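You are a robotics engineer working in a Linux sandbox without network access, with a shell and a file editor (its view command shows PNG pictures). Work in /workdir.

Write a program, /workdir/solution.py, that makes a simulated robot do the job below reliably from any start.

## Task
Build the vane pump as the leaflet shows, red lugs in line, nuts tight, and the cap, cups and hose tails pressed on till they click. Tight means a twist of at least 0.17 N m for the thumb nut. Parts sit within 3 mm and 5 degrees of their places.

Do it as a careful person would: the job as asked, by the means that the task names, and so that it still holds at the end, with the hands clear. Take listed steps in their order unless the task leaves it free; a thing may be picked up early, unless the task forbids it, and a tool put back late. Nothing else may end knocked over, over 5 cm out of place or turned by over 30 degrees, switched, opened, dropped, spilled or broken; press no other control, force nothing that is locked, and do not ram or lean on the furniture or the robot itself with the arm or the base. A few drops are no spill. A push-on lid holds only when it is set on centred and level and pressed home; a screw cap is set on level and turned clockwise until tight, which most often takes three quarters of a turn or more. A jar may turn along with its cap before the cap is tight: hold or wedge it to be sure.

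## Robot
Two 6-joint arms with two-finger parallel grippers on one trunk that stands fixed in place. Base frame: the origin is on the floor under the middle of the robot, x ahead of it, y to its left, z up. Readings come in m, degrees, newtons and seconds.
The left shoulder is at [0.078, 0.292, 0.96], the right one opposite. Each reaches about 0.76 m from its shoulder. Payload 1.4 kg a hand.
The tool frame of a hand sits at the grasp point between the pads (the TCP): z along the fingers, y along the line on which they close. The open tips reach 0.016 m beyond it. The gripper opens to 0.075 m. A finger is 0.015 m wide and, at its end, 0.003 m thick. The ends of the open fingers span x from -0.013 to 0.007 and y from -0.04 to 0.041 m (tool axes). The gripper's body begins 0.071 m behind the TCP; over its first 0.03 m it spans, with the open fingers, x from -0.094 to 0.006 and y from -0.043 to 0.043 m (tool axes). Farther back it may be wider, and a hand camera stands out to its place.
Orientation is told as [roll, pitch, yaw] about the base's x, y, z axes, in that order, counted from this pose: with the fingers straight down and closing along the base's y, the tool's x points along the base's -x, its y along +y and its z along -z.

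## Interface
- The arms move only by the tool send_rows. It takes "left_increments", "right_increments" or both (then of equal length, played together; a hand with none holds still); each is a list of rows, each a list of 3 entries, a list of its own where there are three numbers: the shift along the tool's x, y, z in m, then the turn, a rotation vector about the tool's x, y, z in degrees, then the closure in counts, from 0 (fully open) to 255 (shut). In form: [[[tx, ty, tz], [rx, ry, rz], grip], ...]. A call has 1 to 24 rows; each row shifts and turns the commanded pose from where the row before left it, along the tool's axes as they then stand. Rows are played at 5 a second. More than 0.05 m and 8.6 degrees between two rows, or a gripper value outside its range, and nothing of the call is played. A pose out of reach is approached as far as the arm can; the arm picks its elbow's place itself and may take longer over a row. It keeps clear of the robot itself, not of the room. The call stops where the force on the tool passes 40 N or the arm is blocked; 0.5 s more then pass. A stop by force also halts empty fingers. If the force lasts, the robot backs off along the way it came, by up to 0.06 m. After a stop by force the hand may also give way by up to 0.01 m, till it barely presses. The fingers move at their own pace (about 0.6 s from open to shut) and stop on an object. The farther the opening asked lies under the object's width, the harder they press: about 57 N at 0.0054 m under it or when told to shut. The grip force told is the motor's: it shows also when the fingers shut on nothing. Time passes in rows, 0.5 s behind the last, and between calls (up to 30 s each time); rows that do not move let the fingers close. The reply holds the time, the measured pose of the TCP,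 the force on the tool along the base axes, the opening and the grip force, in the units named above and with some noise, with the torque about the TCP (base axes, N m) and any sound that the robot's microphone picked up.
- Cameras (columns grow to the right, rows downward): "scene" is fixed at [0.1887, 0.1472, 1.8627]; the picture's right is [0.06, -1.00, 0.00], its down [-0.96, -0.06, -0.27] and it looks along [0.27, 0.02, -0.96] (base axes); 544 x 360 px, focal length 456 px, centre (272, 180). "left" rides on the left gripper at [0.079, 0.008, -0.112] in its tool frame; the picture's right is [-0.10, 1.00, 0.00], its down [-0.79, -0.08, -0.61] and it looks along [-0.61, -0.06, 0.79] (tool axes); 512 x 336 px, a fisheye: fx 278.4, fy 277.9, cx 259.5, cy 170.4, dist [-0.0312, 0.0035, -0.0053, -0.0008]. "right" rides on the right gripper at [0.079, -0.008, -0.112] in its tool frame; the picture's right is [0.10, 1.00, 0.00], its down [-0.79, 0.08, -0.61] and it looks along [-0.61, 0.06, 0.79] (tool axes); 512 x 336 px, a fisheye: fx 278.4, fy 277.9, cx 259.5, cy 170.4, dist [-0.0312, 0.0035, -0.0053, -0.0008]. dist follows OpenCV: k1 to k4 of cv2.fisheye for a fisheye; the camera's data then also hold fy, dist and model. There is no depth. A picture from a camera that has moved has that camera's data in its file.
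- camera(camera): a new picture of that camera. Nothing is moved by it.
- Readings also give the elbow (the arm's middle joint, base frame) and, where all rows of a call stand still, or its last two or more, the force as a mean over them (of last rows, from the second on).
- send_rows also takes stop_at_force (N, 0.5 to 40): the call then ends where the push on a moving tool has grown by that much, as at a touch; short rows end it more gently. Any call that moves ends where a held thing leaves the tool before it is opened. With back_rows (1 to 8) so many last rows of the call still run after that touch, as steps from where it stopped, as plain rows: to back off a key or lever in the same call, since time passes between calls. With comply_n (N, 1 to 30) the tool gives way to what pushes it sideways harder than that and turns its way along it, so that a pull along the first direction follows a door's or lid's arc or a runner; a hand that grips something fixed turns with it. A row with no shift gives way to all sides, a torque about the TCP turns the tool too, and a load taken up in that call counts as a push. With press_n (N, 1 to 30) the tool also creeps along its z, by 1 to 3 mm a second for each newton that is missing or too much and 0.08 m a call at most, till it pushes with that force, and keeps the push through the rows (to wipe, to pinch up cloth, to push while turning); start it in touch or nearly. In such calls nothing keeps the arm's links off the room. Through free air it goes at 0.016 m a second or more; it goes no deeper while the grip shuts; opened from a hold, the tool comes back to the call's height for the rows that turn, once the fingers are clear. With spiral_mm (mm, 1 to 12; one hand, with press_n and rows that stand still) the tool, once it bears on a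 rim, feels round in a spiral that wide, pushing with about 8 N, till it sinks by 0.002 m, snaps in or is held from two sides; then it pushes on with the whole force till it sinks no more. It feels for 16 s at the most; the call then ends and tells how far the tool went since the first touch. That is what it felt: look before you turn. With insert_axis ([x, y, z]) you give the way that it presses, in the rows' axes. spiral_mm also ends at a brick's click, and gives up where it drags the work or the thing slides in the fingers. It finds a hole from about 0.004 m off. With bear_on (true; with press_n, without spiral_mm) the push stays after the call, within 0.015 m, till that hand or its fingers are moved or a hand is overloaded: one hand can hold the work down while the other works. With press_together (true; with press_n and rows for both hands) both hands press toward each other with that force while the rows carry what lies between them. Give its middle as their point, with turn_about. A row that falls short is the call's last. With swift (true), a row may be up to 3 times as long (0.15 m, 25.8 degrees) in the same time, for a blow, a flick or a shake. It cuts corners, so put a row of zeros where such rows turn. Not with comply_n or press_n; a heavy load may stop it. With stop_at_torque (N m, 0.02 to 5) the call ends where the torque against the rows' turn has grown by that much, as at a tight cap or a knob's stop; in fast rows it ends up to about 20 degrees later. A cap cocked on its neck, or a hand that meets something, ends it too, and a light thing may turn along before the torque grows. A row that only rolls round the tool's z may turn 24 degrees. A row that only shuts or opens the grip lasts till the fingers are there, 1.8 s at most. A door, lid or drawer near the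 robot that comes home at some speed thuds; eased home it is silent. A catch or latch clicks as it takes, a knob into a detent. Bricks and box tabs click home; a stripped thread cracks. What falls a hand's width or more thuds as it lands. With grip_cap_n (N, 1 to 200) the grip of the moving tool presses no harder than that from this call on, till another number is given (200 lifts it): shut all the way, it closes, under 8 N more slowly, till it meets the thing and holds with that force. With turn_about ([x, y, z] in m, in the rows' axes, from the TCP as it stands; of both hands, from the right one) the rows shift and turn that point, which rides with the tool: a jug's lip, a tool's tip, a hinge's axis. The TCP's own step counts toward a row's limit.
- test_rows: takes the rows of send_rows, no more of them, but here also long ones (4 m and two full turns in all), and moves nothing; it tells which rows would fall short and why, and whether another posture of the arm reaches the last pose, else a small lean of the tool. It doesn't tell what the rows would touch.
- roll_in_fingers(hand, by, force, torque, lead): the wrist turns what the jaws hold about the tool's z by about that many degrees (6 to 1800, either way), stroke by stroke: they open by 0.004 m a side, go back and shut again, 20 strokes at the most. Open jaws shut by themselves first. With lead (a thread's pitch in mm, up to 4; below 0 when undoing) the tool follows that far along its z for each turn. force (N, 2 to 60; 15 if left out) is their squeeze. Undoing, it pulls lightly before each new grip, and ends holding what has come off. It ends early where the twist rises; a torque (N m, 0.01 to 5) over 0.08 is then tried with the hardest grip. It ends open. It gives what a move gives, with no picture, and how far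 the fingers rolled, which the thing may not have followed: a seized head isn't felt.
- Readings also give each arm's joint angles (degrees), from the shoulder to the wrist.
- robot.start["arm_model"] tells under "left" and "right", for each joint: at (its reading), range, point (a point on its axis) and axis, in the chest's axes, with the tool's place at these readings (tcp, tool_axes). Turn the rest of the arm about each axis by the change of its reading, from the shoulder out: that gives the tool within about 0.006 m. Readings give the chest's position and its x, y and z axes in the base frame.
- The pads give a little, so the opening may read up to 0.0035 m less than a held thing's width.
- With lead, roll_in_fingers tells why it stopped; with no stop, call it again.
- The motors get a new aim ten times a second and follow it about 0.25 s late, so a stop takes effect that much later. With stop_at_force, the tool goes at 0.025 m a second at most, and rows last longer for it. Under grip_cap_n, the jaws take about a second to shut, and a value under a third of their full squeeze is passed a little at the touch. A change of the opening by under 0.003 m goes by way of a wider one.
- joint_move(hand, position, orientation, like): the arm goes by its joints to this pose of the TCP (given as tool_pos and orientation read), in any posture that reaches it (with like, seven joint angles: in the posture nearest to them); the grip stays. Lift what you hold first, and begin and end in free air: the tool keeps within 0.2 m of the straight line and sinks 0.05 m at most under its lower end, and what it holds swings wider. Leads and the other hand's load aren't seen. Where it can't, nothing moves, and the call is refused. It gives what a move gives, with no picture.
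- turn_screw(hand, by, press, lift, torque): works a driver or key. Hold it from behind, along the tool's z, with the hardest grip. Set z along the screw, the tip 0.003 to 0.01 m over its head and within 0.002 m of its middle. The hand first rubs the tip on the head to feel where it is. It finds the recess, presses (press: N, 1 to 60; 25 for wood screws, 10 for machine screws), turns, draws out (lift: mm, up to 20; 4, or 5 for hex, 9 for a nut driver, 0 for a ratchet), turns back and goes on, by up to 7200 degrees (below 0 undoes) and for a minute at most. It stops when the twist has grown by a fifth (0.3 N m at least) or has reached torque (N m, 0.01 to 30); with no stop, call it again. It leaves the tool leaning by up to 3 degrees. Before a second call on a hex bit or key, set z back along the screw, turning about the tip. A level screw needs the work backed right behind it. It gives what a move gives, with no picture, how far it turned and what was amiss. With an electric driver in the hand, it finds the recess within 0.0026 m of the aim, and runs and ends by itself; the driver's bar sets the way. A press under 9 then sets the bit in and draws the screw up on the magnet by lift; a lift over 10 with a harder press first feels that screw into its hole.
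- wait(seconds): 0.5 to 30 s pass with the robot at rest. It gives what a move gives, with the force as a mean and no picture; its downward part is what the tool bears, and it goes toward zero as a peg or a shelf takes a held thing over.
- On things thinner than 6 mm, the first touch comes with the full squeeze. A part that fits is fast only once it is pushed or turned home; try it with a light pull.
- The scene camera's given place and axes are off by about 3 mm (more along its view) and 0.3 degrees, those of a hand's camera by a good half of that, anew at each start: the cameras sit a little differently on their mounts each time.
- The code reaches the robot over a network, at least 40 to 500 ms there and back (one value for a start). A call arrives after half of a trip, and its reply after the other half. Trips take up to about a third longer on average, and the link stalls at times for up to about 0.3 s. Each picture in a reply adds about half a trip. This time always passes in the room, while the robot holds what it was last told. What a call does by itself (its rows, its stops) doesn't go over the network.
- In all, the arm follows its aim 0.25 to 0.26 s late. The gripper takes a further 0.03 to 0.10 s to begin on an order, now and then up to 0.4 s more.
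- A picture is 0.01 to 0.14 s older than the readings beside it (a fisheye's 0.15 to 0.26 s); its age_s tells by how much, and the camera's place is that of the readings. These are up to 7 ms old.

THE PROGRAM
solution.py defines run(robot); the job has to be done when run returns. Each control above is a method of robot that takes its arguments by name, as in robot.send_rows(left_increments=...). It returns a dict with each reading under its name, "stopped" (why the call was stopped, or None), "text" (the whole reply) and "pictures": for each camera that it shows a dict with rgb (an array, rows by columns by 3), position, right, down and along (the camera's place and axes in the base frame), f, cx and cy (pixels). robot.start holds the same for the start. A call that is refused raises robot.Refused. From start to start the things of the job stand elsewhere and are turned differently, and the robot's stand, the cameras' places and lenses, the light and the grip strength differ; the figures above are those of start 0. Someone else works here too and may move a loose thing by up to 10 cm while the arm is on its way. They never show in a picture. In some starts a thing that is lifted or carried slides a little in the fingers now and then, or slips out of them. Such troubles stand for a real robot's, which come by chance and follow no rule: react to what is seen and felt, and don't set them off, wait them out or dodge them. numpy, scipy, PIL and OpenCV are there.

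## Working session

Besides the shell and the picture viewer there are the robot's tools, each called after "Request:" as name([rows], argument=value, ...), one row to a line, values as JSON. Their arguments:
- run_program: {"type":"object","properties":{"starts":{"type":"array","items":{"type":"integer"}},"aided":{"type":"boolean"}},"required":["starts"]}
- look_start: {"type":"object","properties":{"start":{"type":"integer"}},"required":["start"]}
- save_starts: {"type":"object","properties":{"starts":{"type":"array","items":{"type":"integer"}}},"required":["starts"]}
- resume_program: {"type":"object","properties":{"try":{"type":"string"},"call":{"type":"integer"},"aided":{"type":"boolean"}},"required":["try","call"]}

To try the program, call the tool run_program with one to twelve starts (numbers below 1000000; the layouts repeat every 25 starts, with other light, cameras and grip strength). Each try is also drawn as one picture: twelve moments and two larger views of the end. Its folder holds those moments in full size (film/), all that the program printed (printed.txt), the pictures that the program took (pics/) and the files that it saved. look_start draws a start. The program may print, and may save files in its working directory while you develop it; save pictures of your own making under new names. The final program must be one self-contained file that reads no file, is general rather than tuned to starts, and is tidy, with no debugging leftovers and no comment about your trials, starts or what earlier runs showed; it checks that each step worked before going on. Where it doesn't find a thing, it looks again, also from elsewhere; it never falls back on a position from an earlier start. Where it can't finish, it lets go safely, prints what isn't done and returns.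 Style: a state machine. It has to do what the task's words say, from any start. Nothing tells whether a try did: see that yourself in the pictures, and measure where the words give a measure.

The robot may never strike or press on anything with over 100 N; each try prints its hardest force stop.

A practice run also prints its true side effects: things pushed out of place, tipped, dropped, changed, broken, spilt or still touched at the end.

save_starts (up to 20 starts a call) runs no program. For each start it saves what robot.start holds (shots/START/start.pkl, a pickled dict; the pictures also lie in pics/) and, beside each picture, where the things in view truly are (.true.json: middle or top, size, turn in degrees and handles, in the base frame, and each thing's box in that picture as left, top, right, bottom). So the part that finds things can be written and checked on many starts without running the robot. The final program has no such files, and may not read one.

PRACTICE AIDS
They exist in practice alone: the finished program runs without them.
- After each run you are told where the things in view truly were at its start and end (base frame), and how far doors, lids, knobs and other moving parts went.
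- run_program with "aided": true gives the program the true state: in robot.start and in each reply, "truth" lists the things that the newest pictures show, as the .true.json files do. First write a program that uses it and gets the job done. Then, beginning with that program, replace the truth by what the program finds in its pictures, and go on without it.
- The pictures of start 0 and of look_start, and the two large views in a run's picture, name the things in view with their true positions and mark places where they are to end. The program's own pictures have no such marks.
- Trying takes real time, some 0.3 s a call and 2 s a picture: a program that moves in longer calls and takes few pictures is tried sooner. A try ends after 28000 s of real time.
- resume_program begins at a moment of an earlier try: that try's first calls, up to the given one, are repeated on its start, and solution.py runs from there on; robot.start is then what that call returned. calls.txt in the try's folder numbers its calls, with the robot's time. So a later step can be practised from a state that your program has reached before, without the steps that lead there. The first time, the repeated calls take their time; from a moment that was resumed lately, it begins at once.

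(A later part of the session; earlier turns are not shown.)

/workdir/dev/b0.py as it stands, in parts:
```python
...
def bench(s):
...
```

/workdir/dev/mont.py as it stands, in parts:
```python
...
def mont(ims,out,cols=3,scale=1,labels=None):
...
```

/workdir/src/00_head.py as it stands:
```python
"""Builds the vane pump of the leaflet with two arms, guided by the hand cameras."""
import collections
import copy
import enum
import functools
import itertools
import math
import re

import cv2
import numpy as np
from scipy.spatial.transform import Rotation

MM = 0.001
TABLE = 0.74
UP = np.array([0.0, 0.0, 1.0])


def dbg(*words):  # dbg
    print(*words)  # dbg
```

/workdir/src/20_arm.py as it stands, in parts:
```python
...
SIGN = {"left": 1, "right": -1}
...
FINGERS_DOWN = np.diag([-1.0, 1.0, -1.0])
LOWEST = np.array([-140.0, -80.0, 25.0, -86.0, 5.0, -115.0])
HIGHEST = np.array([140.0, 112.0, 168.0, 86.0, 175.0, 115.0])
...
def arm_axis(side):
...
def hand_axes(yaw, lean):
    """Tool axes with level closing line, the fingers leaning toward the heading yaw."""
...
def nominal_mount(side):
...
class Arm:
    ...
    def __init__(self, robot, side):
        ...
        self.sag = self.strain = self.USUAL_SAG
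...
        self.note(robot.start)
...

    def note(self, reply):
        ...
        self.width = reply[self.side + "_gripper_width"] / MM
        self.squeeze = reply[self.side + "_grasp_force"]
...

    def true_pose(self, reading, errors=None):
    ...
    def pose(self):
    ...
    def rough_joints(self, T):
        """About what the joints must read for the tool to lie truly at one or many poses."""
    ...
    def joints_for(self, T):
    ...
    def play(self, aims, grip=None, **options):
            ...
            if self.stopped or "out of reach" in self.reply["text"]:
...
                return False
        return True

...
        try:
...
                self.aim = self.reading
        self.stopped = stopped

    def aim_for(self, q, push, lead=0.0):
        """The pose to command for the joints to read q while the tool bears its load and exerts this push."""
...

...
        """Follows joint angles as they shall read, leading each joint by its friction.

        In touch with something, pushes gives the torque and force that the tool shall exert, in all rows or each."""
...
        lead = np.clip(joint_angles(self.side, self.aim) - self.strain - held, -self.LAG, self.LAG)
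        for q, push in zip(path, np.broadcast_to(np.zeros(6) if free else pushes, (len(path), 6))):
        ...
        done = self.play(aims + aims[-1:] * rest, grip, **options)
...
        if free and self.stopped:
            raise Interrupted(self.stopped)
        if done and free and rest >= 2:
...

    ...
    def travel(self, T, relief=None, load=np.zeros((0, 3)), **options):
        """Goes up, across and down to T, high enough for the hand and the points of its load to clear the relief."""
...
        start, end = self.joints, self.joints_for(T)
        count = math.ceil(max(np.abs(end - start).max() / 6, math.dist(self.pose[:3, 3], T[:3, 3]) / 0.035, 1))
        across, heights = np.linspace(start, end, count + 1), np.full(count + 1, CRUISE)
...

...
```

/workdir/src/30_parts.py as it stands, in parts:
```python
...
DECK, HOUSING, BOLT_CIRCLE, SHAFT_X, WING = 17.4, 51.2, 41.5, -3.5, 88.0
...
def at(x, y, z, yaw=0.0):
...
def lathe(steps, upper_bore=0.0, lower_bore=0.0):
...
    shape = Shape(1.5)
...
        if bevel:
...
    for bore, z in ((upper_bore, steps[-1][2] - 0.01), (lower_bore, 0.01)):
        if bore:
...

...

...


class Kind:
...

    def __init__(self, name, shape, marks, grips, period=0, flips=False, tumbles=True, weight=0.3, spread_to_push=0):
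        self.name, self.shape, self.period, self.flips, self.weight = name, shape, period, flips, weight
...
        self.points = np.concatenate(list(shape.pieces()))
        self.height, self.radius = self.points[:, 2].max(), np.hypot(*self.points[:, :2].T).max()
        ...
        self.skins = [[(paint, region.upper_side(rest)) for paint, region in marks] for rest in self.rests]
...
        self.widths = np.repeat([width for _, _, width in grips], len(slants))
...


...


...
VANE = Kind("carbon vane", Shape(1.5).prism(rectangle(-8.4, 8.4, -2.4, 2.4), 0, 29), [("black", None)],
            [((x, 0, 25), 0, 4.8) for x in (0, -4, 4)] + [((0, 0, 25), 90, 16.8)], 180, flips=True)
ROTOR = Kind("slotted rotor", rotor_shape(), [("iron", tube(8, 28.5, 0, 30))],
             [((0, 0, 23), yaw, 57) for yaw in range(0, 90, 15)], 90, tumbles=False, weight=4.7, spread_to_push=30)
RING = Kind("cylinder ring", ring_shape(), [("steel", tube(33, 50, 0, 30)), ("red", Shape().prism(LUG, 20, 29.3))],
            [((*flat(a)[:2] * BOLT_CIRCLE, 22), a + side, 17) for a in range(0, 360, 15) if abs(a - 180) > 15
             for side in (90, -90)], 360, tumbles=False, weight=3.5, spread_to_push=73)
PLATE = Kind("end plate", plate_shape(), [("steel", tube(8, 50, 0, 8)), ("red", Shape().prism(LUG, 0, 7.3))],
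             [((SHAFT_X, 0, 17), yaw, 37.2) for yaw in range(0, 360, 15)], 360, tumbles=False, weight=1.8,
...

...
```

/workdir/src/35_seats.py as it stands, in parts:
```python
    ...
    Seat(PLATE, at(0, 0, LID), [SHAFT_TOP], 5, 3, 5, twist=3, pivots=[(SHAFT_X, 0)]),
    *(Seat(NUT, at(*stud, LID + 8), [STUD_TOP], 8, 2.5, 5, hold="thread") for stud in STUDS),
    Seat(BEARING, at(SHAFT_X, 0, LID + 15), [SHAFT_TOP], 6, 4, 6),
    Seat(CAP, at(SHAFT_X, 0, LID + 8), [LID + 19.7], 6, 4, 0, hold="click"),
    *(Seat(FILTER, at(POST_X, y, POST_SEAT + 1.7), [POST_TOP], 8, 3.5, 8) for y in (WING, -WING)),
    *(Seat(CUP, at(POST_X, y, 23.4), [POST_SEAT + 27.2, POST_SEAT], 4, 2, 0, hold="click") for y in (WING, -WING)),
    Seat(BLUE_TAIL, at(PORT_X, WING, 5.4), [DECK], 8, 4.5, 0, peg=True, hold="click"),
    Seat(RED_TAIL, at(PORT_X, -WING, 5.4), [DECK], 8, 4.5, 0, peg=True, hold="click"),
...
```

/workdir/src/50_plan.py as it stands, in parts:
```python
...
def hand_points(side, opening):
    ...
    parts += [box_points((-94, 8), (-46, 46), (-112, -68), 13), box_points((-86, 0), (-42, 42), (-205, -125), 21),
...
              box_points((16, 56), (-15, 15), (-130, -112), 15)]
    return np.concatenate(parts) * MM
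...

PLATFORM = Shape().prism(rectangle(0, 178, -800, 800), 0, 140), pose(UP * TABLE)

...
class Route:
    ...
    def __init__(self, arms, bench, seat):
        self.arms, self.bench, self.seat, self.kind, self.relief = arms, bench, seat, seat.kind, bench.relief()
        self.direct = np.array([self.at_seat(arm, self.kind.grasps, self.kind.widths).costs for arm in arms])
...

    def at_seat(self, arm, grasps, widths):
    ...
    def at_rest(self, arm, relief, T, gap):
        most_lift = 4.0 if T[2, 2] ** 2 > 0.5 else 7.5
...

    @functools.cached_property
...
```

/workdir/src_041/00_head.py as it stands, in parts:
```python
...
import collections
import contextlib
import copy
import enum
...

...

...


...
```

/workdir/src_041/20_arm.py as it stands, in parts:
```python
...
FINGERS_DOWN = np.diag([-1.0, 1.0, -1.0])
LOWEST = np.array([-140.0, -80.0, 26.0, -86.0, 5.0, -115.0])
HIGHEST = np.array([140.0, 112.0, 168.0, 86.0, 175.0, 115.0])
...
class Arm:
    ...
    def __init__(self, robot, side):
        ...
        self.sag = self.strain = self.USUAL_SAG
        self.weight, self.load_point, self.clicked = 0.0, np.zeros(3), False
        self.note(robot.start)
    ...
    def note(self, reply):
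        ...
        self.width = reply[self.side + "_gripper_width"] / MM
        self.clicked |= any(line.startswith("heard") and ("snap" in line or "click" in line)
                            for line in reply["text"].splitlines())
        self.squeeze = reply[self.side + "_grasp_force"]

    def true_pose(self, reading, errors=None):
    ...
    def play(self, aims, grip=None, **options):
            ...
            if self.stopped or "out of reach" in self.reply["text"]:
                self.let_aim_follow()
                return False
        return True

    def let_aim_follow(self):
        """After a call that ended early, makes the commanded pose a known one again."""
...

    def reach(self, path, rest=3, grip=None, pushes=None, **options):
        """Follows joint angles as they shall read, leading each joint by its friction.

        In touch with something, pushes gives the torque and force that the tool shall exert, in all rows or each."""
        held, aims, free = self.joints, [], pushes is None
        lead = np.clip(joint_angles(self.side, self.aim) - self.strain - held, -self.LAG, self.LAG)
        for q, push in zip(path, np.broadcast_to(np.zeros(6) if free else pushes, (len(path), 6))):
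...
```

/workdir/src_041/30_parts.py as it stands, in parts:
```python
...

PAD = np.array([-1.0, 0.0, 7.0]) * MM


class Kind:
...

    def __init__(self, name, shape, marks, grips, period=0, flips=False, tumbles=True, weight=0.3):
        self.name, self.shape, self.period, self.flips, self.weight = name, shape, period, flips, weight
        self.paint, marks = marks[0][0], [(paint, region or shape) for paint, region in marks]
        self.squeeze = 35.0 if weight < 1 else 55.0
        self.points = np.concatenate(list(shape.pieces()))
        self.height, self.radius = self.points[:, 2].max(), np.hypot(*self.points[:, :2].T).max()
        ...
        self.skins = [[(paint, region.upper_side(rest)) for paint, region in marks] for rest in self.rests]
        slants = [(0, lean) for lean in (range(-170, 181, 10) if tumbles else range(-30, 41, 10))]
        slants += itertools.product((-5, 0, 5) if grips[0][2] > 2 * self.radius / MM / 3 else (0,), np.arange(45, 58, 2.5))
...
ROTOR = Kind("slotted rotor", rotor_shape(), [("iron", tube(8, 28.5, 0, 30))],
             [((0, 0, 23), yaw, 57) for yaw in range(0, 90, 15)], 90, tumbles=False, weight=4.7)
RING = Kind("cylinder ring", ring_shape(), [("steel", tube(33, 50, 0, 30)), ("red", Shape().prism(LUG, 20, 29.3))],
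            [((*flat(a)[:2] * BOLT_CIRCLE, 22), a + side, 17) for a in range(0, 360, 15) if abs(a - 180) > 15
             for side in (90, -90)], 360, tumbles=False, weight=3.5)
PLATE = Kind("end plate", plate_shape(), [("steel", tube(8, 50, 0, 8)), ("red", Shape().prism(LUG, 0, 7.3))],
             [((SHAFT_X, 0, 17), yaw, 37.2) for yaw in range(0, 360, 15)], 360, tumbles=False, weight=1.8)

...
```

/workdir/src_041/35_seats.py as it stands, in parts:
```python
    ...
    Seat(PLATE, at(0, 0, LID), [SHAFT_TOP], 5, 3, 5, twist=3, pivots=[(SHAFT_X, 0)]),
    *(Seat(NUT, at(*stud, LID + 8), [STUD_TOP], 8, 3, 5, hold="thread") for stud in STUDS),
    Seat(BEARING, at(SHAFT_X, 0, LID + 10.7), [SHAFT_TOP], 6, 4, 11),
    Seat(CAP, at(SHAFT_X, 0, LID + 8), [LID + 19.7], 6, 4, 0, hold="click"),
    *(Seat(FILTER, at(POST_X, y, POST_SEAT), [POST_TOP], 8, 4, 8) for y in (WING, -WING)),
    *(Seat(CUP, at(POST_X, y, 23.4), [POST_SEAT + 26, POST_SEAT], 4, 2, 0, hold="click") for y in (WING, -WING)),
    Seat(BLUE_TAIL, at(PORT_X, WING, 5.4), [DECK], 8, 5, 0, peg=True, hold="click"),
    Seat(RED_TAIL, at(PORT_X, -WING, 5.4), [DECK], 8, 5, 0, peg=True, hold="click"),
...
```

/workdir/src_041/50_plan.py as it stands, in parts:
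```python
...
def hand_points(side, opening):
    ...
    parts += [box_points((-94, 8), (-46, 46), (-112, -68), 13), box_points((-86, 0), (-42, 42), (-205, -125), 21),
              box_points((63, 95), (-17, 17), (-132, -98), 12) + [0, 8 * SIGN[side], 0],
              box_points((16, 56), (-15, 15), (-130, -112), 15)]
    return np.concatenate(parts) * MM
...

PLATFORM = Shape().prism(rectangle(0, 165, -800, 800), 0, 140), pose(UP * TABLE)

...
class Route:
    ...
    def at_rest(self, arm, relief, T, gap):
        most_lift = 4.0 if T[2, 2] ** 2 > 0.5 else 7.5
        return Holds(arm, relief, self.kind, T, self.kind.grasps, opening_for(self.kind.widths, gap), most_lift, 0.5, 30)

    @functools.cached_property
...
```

```bash
cd /workdir && cp -r src src_041 && python - <<'EOF'
import re
def sub(f,a,b):
    s=open(f).read(); assert s.count(a)==1,(f,s.count(a),a[:60]); open(f,'w').write(s.replace(a,b))
f='src/20_arm.py'
sub(f,'''        self.clicked |= any(line.startswith("heard") and ("snap" in line or "click" in line)
                            for line in reply["text"].splitlines())
        self.squeeze = reply[self.side + "_grasp_force"]
''','''        self.squeeze = reply[self.side + "_grasp_force"]
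        for sound in re.findall("snap|click|pop", " ".join(re.findall("(?m)^heard.*", reply["text"]))):
            self.clicked = sound != "pop"
''')
sub(f,'''                self.let_aim_follow()
                return False
''','''                dbg("   !!", [line[:150] for line in self.reply["text"].splitlines() if not line.startswith(("left", "right", "chest", "time"))])
                self.anchor(self.aim_for(self.joints, np.zeros(6)))
                return False
''')
s=open(f).read(); a=s.index('    def let_aim_follow'); b=s.index('    def aim_for')
s=s[:a]+'''    def anchor(self, aim=None):
        """Sets the commanded pose outright, for it is lost at a stop and creeps while the hand works in touch."""
        self.aim, stopped = self.aim if aim is None else aim, self.stopped
        angles = Rotation.from_matrix(self.aim[:3, :3] @ FINGERS_DOWN).as_euler("xyz", degrees=True)
        try:
            self.note(self.robot.joint_move(hand=self.side, position=self.aim[:3, 3].tolist(), orientation=angles.tolist(),
                                            like=list(self.reply[self.side + "_joint angles"])))
        except self.robot.Refused:
            dbg("   !! anchor refused")
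            if aim is not None:
                self.aim = self.reading
        self.stopped = stopped

'''+s[b:]
open(f,'w').write(s)
sub(f,'''    def reach(self, path, rest=3, grip=None, pushes=None, **options):
        """Follows joint angles as they shall read, leading each joint by its friction.

        In touch with something, pushes gives the torque and force that the tool shall exert, in all rows or each."""
        held, aims, free = self.joints, [], pushes is None
''','''    def reach(self, path, rest=3, grip=None, pushes=None, grip_first=False, **options):
        """Follows joint angles as they shall read, leading each joint by its friction.

        In touch with something, pushes gives the torque and force that the tool shall exert, in all rows or each."""
        held, aims, free = self.joints, [self.aim] * grip_first, pushes is None
''')
sub(f,'''        start, end = self.joints, self.joints_for(T)
        count = math.ceil(max(np.abs(end''','''        if self.touched:
            self.touched = False
            self.anchor()
        start, end = self.joints, self.joints_for(T)
        count = math.ceil(max(np.abs(end''')
sub(f,'''        if free and self.stopped:
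''','''        self.touched |= not free
        if free and self.stopped:
''')
sub(f,'''self.weight, self.load_point, self.clicked = 0.0, np.zeros(3), False''','''self.weight, self.load_point, self.clicked, self.touched = 0.0, np.zeros(3), False, False''')
sub('src/00_head.py','import contextlib\n','')
sub('src/00_head.py','import math\n','import math\nimport re\n')

f='src/30_parts.py'
sub(f,'''    shape = Shape(1.5)
    for r, z0, z1 in steps:
        shape.cylinder(0, 0, r, z0, z1)
''','''    """Each step is a radius between two heights, and the bevel of its upper edge where it has one."""
    shape = Shape(1.5)
    for r, z0, z1, bevel in ((*step, 0)[:4] for step in steps):
        shape.cylinder(0, 0, r, z0, z1 - bevel, 0.3 if bevel else 1)
        if bevel:
            shape.cylinder(0, 0, r - bevel, z1 - bevel, z1, 0.8, 0, 0)
''')
s=open(f).read(); a=s.index('def round_kind'); b=s.index('VANE = ')
s=s[:a]+'''def round_kind(name, shape, mark, grips, **options):
    return Kind(name, shape, [mark], [((0, 0, height), 0, width) for height, width in grips], **options)


DOWEL = round_kind("dowel pin", lathe([(3.9, 0, 28)]), ("steel", None), [(23, 7.8)], flips=True)
NUT = round_kind("thumb nut", lathe([(5.9, 0, 12.2), (10.8, 12.2, 23.6)], 3.1, 3.1), ("brass", tube(3, 11, 12.2, 24)),
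                 [(19, 22), (3, 11.8)])
FILTER = round_kind("felt filter", lathe([(10.9, 0, 25.5)], 4.4, 4.4), ("felt", tube(4.4, 11, 0, 26)), [(20, 22)],
                    flips=True, spread_to_push=10)
CAP = round_kind("bearing cap", lathe([(22.4, 0, 22, 1.4), (11, 22, 35, 1.4)], 0, 19), ("black", None), [(32, 22)])
CUP = round_kind("filter cup", lathe([(17.4, 0, 41, 2.5)], 0, 14), ("orange", None), [(30, 35)], spread_to_push=6)
BLUE_TAIL, RED_TAIL = (round_kind(colour + " hose tail", lathe([(4.8, 0, 12), (9.8, 12, 26, 1.2), (4.1, 26, 43)], 2.6, 2.6),
                                  (colour, tube(4.4, 10, 12, 26)), [(25, 20)]) for colour in ("blue", "red"))
BEARING = round_kind("ball bearing", lathe([(15, 0, 8.3)], 5.1).circle(0, 0, 12.3, 8.3).circle(0, 0, 7.75, 8.3),
                     ("seal", tube(7.4, 12.6, 0, 8.6)), [(9, 30)], tumbles=False, spread_to_push=16)
'''+s[b:]
open(f,'w').write(s)
sub(f,'''tumbles=True, weight=0.3):
        self.name, self.shape, self.period, self.flips, self.weight = name, shape, period, flips, weight
        self.paint, marks = marks[0][0], [(paint, region or shape) for paint, region in marks]
        self.squeeze = 35.0 if weight < 1 else 55.0
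''','''tumbles=True, weight=0.3, spread_to_push=0):
        self.name, self.shape, self.period, self.flips, self.weight = name, shape, period, flips, weight
        marks = [(paint, region or shape) for paint, region in marks]
        self.paint, self.painted = marks[0]
        self.squeeze, self.spread_to_push = 35.0 if weight < 1 else 55.0, spread_to_push
''')
s=open(f).read(); a=s.index('        slants = [(0, lean)'); b=s.index('def round_kind')
s=s[:a]+'''        slants = [(0, lean, PAD) for lean in (range(-170, 181, 10) if tumbles else range(-30, 41, 10))]
        slants += itertools.product((-5, 0, 5) if grips[0][2] > 2 * self.radius / MM / 3 else (0,), np.arange(45, 58, 2.5), [PAD])
        slants += itertools.product([0], np.arange(52, 63, 2), TIPS)
        self.grasps = np.array([pose(np.array(point) * MM, hand_axes(yaw + aside, lean)) @ pose(-pad)
                                for point, yaw, _ in grips for aside, lean, pad in slants])
        self.widths = np.repeat([width for _, _, width in grips], len(slants))
        self.shallow = np.tile([pad is not PAD for _, _, pad in slants], len(grips))


'''+s[b:]
open(f,'w').write(s)
sub(f,'PAD = np.array([-1.0, 0.0, 7.0]) * MM\n','''# Where a part is gripped: on the middle of the pads, or, to draw it near from afar, at their very ends.
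PAD, *TIPS = np.array([[-1.0, 0.0, 7.0], [-1.0, 0.0, 10.5], [-2.5, 0.0, 13.5]]) * MM
''')
sub(f,'90, tumbles=False, weight=4.7)','90, tumbles=False, weight=4.7, spread_to_push=30)')
sub(f,'360, tumbles=False, weight=1.8)','360, tumbles=False, weight=1.8,\n             spread_to_push=31)')
sub(f,'360, tumbles=False, weight=3.5)','360, tumbles=False, weight=3.5, spread_to_push=73)')

f='src/35_seats.py'
sub(f,'[STUD_TOP], 8, 3, 5, hold="thread")','[STUD_TOP], 8, 2.5, 5, hold="thread")')
sub(f,'at(SHAFT_X, 0, LID + 10.7), [SHAFT_TOP], 6, 4, 11)','at(SHAFT_X, 0, LID + 15), [SHAFT_TOP], 6, 4, 6)')
sub(f,'at(POST_X, y, POST_SEAT), [POST_TOP], 8, 4, 8)','at(POST_X, y, POST_SEAT + 1.7), [POST_TOP], 8, 3.5, 8)')
sub(f,'[POST_SEAT + 26, POST_SEAT], 4, 2, 0','[POST_SEAT + 27.2, POST_SEAT], 4, 2, 0')
s=open(f).read().replace('[DECK], 8, 5, 0','[DECK], 8, 4.5, 0'); open(f,'w').write(s)

f='src/50_plan.py'
sub(f,'''              box_points((63, 95), (-17, 17), (-132, -98), 12) + [0, 8 * SIGN[side], 0],
''','''              carry(nominal_mount(side), box_points((-17, 17), (-12, 12), (-25, 1), 9) * MM) / MM,
''')
sub(f,'rectangle(0, 165, -800, 800)','rectangle(0, 178, -800, 800)')
sub(f,'''        self.direct = np.array([self.at_seat(arm, self.kind.grasps, self.kind.widths).costs for arm in arms])
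''','''        self.direct = np.array([self.at_seat(arm, self.kind.grasps, self.kind.widths).costs for arm in arms])
        self.direct[:, self.kind.shallow | (self.kind.widths < self.kind.widths[0])] = np.inf
''')
sub(f,'''        return Holds(arm, relief, self.kind, T, self.kind.grasps, opening_for(self.kind.widths, gap), most_lift, 0.5, 30)
''','''        holds = Holds(arm, relief, self.kind, T, self.kind.grasps, opening_for(self.kind.widths, gap), most_lift, 0.5, 30)
        holds.costs += 3 * self.kind.shallow
        return holds
''')
sub('src/20_arm.py','LOWEST = np.array([-140.0, -80.0, 26.0,','LOWEST = np.array([-140.0, -80.0, 25.0,')
EOF
cd dev && timeout 570 python b2.py '[1,16,23,12,22,0,4,13]'
```

```text
1 4s plaL58[8.7+inf]> plaL29[0.7+1.6] (40:110) (55:120) (30:100) cupL57[5.5+3.8]
16 5s pinR52[7.3+2.5] vanR29[4.1+4.2] vanL45[2.1+9.5] vanL10[0.4+inf]> vanR29[0.3+6.6] (50:110) (30:110) (30:140) fil:NONE(774,-422;seat 0.7)
23 4s (40:110) (30:120) nutL50[1.7+inf]> nutL-30[3.7+3.2] (30:130)
12 4s (25:140) (15:140) (30:120) beaR52[3.2+2.9]
22 4s pinR29[0.5+inf]> pinL20[0.0+0.6] (35:110) (55:90) (40:90)
0 5s rinL10[0.3+inf]> rinL20[0.2+1.9] plaL50[4.0+3.0] (40:110) (55:100) nutR10[0.7+inf]> nutR-30[3.0+3.0] (40:90)
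4 5s vanL10[0.3+inf]> vanR29[0.3+4.0] vanL50[2.2+10.1] vanL10[0.4+inf]> vanR29[0.3+5.4] plaL40[1.1+inf]> plaR29[1.1+1.0] (45:100) (30:120) (25:140) bluR0[2.0+inf]> bluR-30[3.4+2.5]
13 4s (15:140) (15:140) (25:140)
```

```bash
cd /workdir/dev && cat > b4.py <<'EOF'
from b0 import *
B,arms=bench(16); t=min((t for t in B.things if t.kind is FILTER),key=lambda t:-t.middle[0]); a=arms[1]; rel=B.relief(t); print(t.pose[:3,3]*1e3,a.errors)
h=heading(t.middle-arm_axis('right'))
for pad in (PAD,*TIPS,np.array([-4,0,15])*MM):
  for lean in (54,58,62,66):
    o=[]
    for lift in (0,4,8):
        T=pose(t.pose[:3,3]+UP*(20+lift)*MM,hand_axes(h,lean))@pose(-pad)
        o.append((round(float(a.rough_joints(T)[2]),1),round(float(a.rough_joints(shifted(T,UP*.03))[2]),1),rel.depths(T[None],hand_points('right',30))[:2,0].round().tolist()))
    print(pad*1e3,lean,o)
EOF
python b4.py
```

```text
[ 774.82 -422.08  740.29] [-0.46 -0.36 -0.25 -1.87 -1.18 -2.62  0.54  0.76  0.99  2.9   0.95 -0.87  0.14 -0.27 -0.28 -1.52 -1.54 -0.16  2.08]
[-1.  0.  7.] 54 [(21.7, 21.7, [14.0, 22.0]), (21.7, 21.7, [10.0, 18.0]), (21.7, 21.7, [6.0, 14.0])]
[-1.  0.  7.] 58 [(21.7, 21.7, [26.0, 34.0]), (21.7, 21.7, [22.0, 30.0]), (21.7, 21.7, [18.0, 26.0])]
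[-1.  0.  7.] 62 [(24.3, 27.9, [37.0, 45.0]), (25.1, 28.1, [33.0, 41.0]), (25.7, 28.2, [29.0, 37.0])]
[-1.  0.  7.] 66 [(37.2, 39.9, [48.0, 58.0]), (37.7, 40.1, [44.0, 54.0]), (38.1, 40.3, [40.0, 50.0])]
[-1.   0.  10.5] 54 [(21.7, 21.7, [20.0, 20.0]), (21.7, 21.7, [16.0, 16.0]), (21.7, 21.7, [12.0, 12.0])]
[-1.   0.  10.5] 58 [(21.7, 21.7, [31.0, 32.0]), (21.7, 21.7, [27.0, 28.0]), (21.7, 21.7, [23.0, 24.0])]
[-1.   0.  10.5] 62 [(30.2, 32.7, [35.0, 43.0]), (30.7, 32.8, [31.0, 39.0]), (31.2, 32.9, [27.0, 35.0])]
[-1.   0.  10.5] 66 [(40.6, 42.9, [47.0, 54.0]), (41.0, 43.1, [43.0, 50.0]), (41.4, 43.3, [39.0, 46.0])]
[-2.5  0.  13.5] 54 [(21.7, 21.7, [12.0, 20.0]), (21.7, 21.7, [8.0, 16.0]), (21.7, 21.7, [4.0, 12.0])]
[-2.5  0.  13.5] 58 [(21.7, 21.7, [31.0, 31.0]), (21.7, 21.7, [27.0, 27.0]), (21.7, 21.7, [23.0, 23.0])]
[-2.5  0.  13.5] 62 [(34.7, 36.7, [42.0, 43.0]), (35.1, 36.8, [38.0, 39.0]), (35.5, 36.9, [34.0, 35.0])]
[-2.5  0.  13.5] 66 [(43.5, 45.7, [45.0, 54.0]), (43.9, 45.9, [41.0, 50.0]), (44.3, 46.0, [37.0, 46.0])]
[-4.  0. 15.] 54 [(21.7, 21.7, [20.0, 23.0]), (21.7, 21.7, [16.0, 19.0]), (21.7, 21.7, [12.0, 15.0])]
[-4.  0. 15.] 58 [(21.7, 22.2, [23.0, 31.0]), (21.7, 22.2, [19.0, 27.0]), (21.7, 22.0, [15.0, 23.0])]
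[-4.  0. 15.] 62 [(37.0, 38.8, [34.0, 44.0]), (37.3, 38.9, [30.0, 40.0]), (37.7, 39.0, [26.0, 36.0])]
[-4.  0. 15.] 66 [(45.1, 47.2, [53.0, 55.0]), (45.5, 47.4, [49.0, 51.0]), (45.8, 47.5, [45.0, 47.0])]
```

```bash
cd /workdir/dev && cat >> b4.py <<'EOF'
T=pose(t.pose[:3,3]+UP*20*MM,hand_axes(h,59))@pose(-np.array([-4,0,15])*MM); P=(carry(T,hand_points('right',30))-rel.CORNER)/MM
im=cv2.applyColorMap(np.uint8(np.sqrt(rel.layers[0]/255)*255),cv2.COLORMAP_TURBO)[...,::-1].copy()
dep=rel.layers[0][P[:,0].round().astype(int),P[:,1].round().astype(int)]-P[:,2]
for p,d in zip(P,dep):
    if d>-15: cv2.circle(im,(int(p[1]),int(p[0])),1,(255,255,255) if d>0 else (0,0,0),-1)
print([(x.kind.name,(x.middle*1e3).round()) for x in B.things if math.dist(x.middle,t.middle)<.25])
D=get(16); pics=sorted(D['pics'],key=lambda p:math.dist(p.eye[:2,3],t.middle[:2]))[:2]
mont([im[500:900,200:600][::-1,::-1].copy()]+[p.rgb for p in pics],'/workdir/v/a.png',3,1.2)
EOF
python b4.py | tail -1
```

```text
[('bearing cap', array([ 717., -241.,  757.])), ('filter cup', array([ 650., -309.,  757.])), ('filter cup', array([ 622., -369.,  757.])), ('ball bearing', array([ 677., -393.,  743.])), ('felt filter', array([ 775., -422.,  753.]))]
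```

View /workdir/v/a.png

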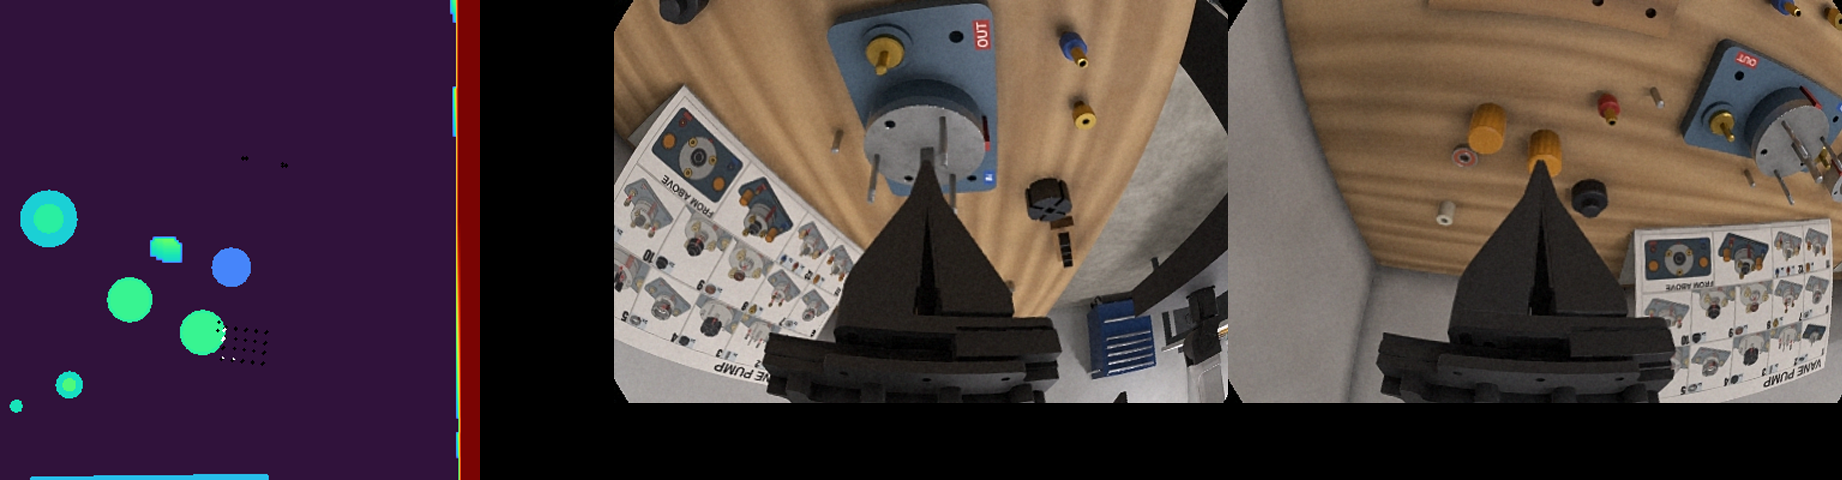

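```bash
cd /workdir && wc -l src/*.py && cat dev/build.py
```

```text
    20 src/00_head.py
   418 src/10_geo.py
   355 src/20_arm.py
   177 src/30_parts.py
    35 src/35_seats.py
    96 src/40_cal.py
    69 src/45_find.py
   234 src/47_things.py
   240 src/50_plan.py
   220 src/60_hand.py
   286 src/70_job.py
    39 src/90_dbg.py
  2189 total
import glob,sys,re
final=len(sys.argv)>1; out=''
for f in sorted(glob.glob('/workdir/src/*.py')):
    if final and 'dbg' in f: continue
    out+=open(f).read()
if final:
    out=''.join(l for l in out.splitlines(True) if not re.match(r'\s*dbg\w*\(',l) and '# dbg' not in l)
    out=re.sub(r'\n{4,}','\n\n\n',out); assert 'dbg' not in out
compile(out,'solution.py','exec'); open('/workdir/solution.py','w').write(out); print(len(out.splitlines()),'lines')
```

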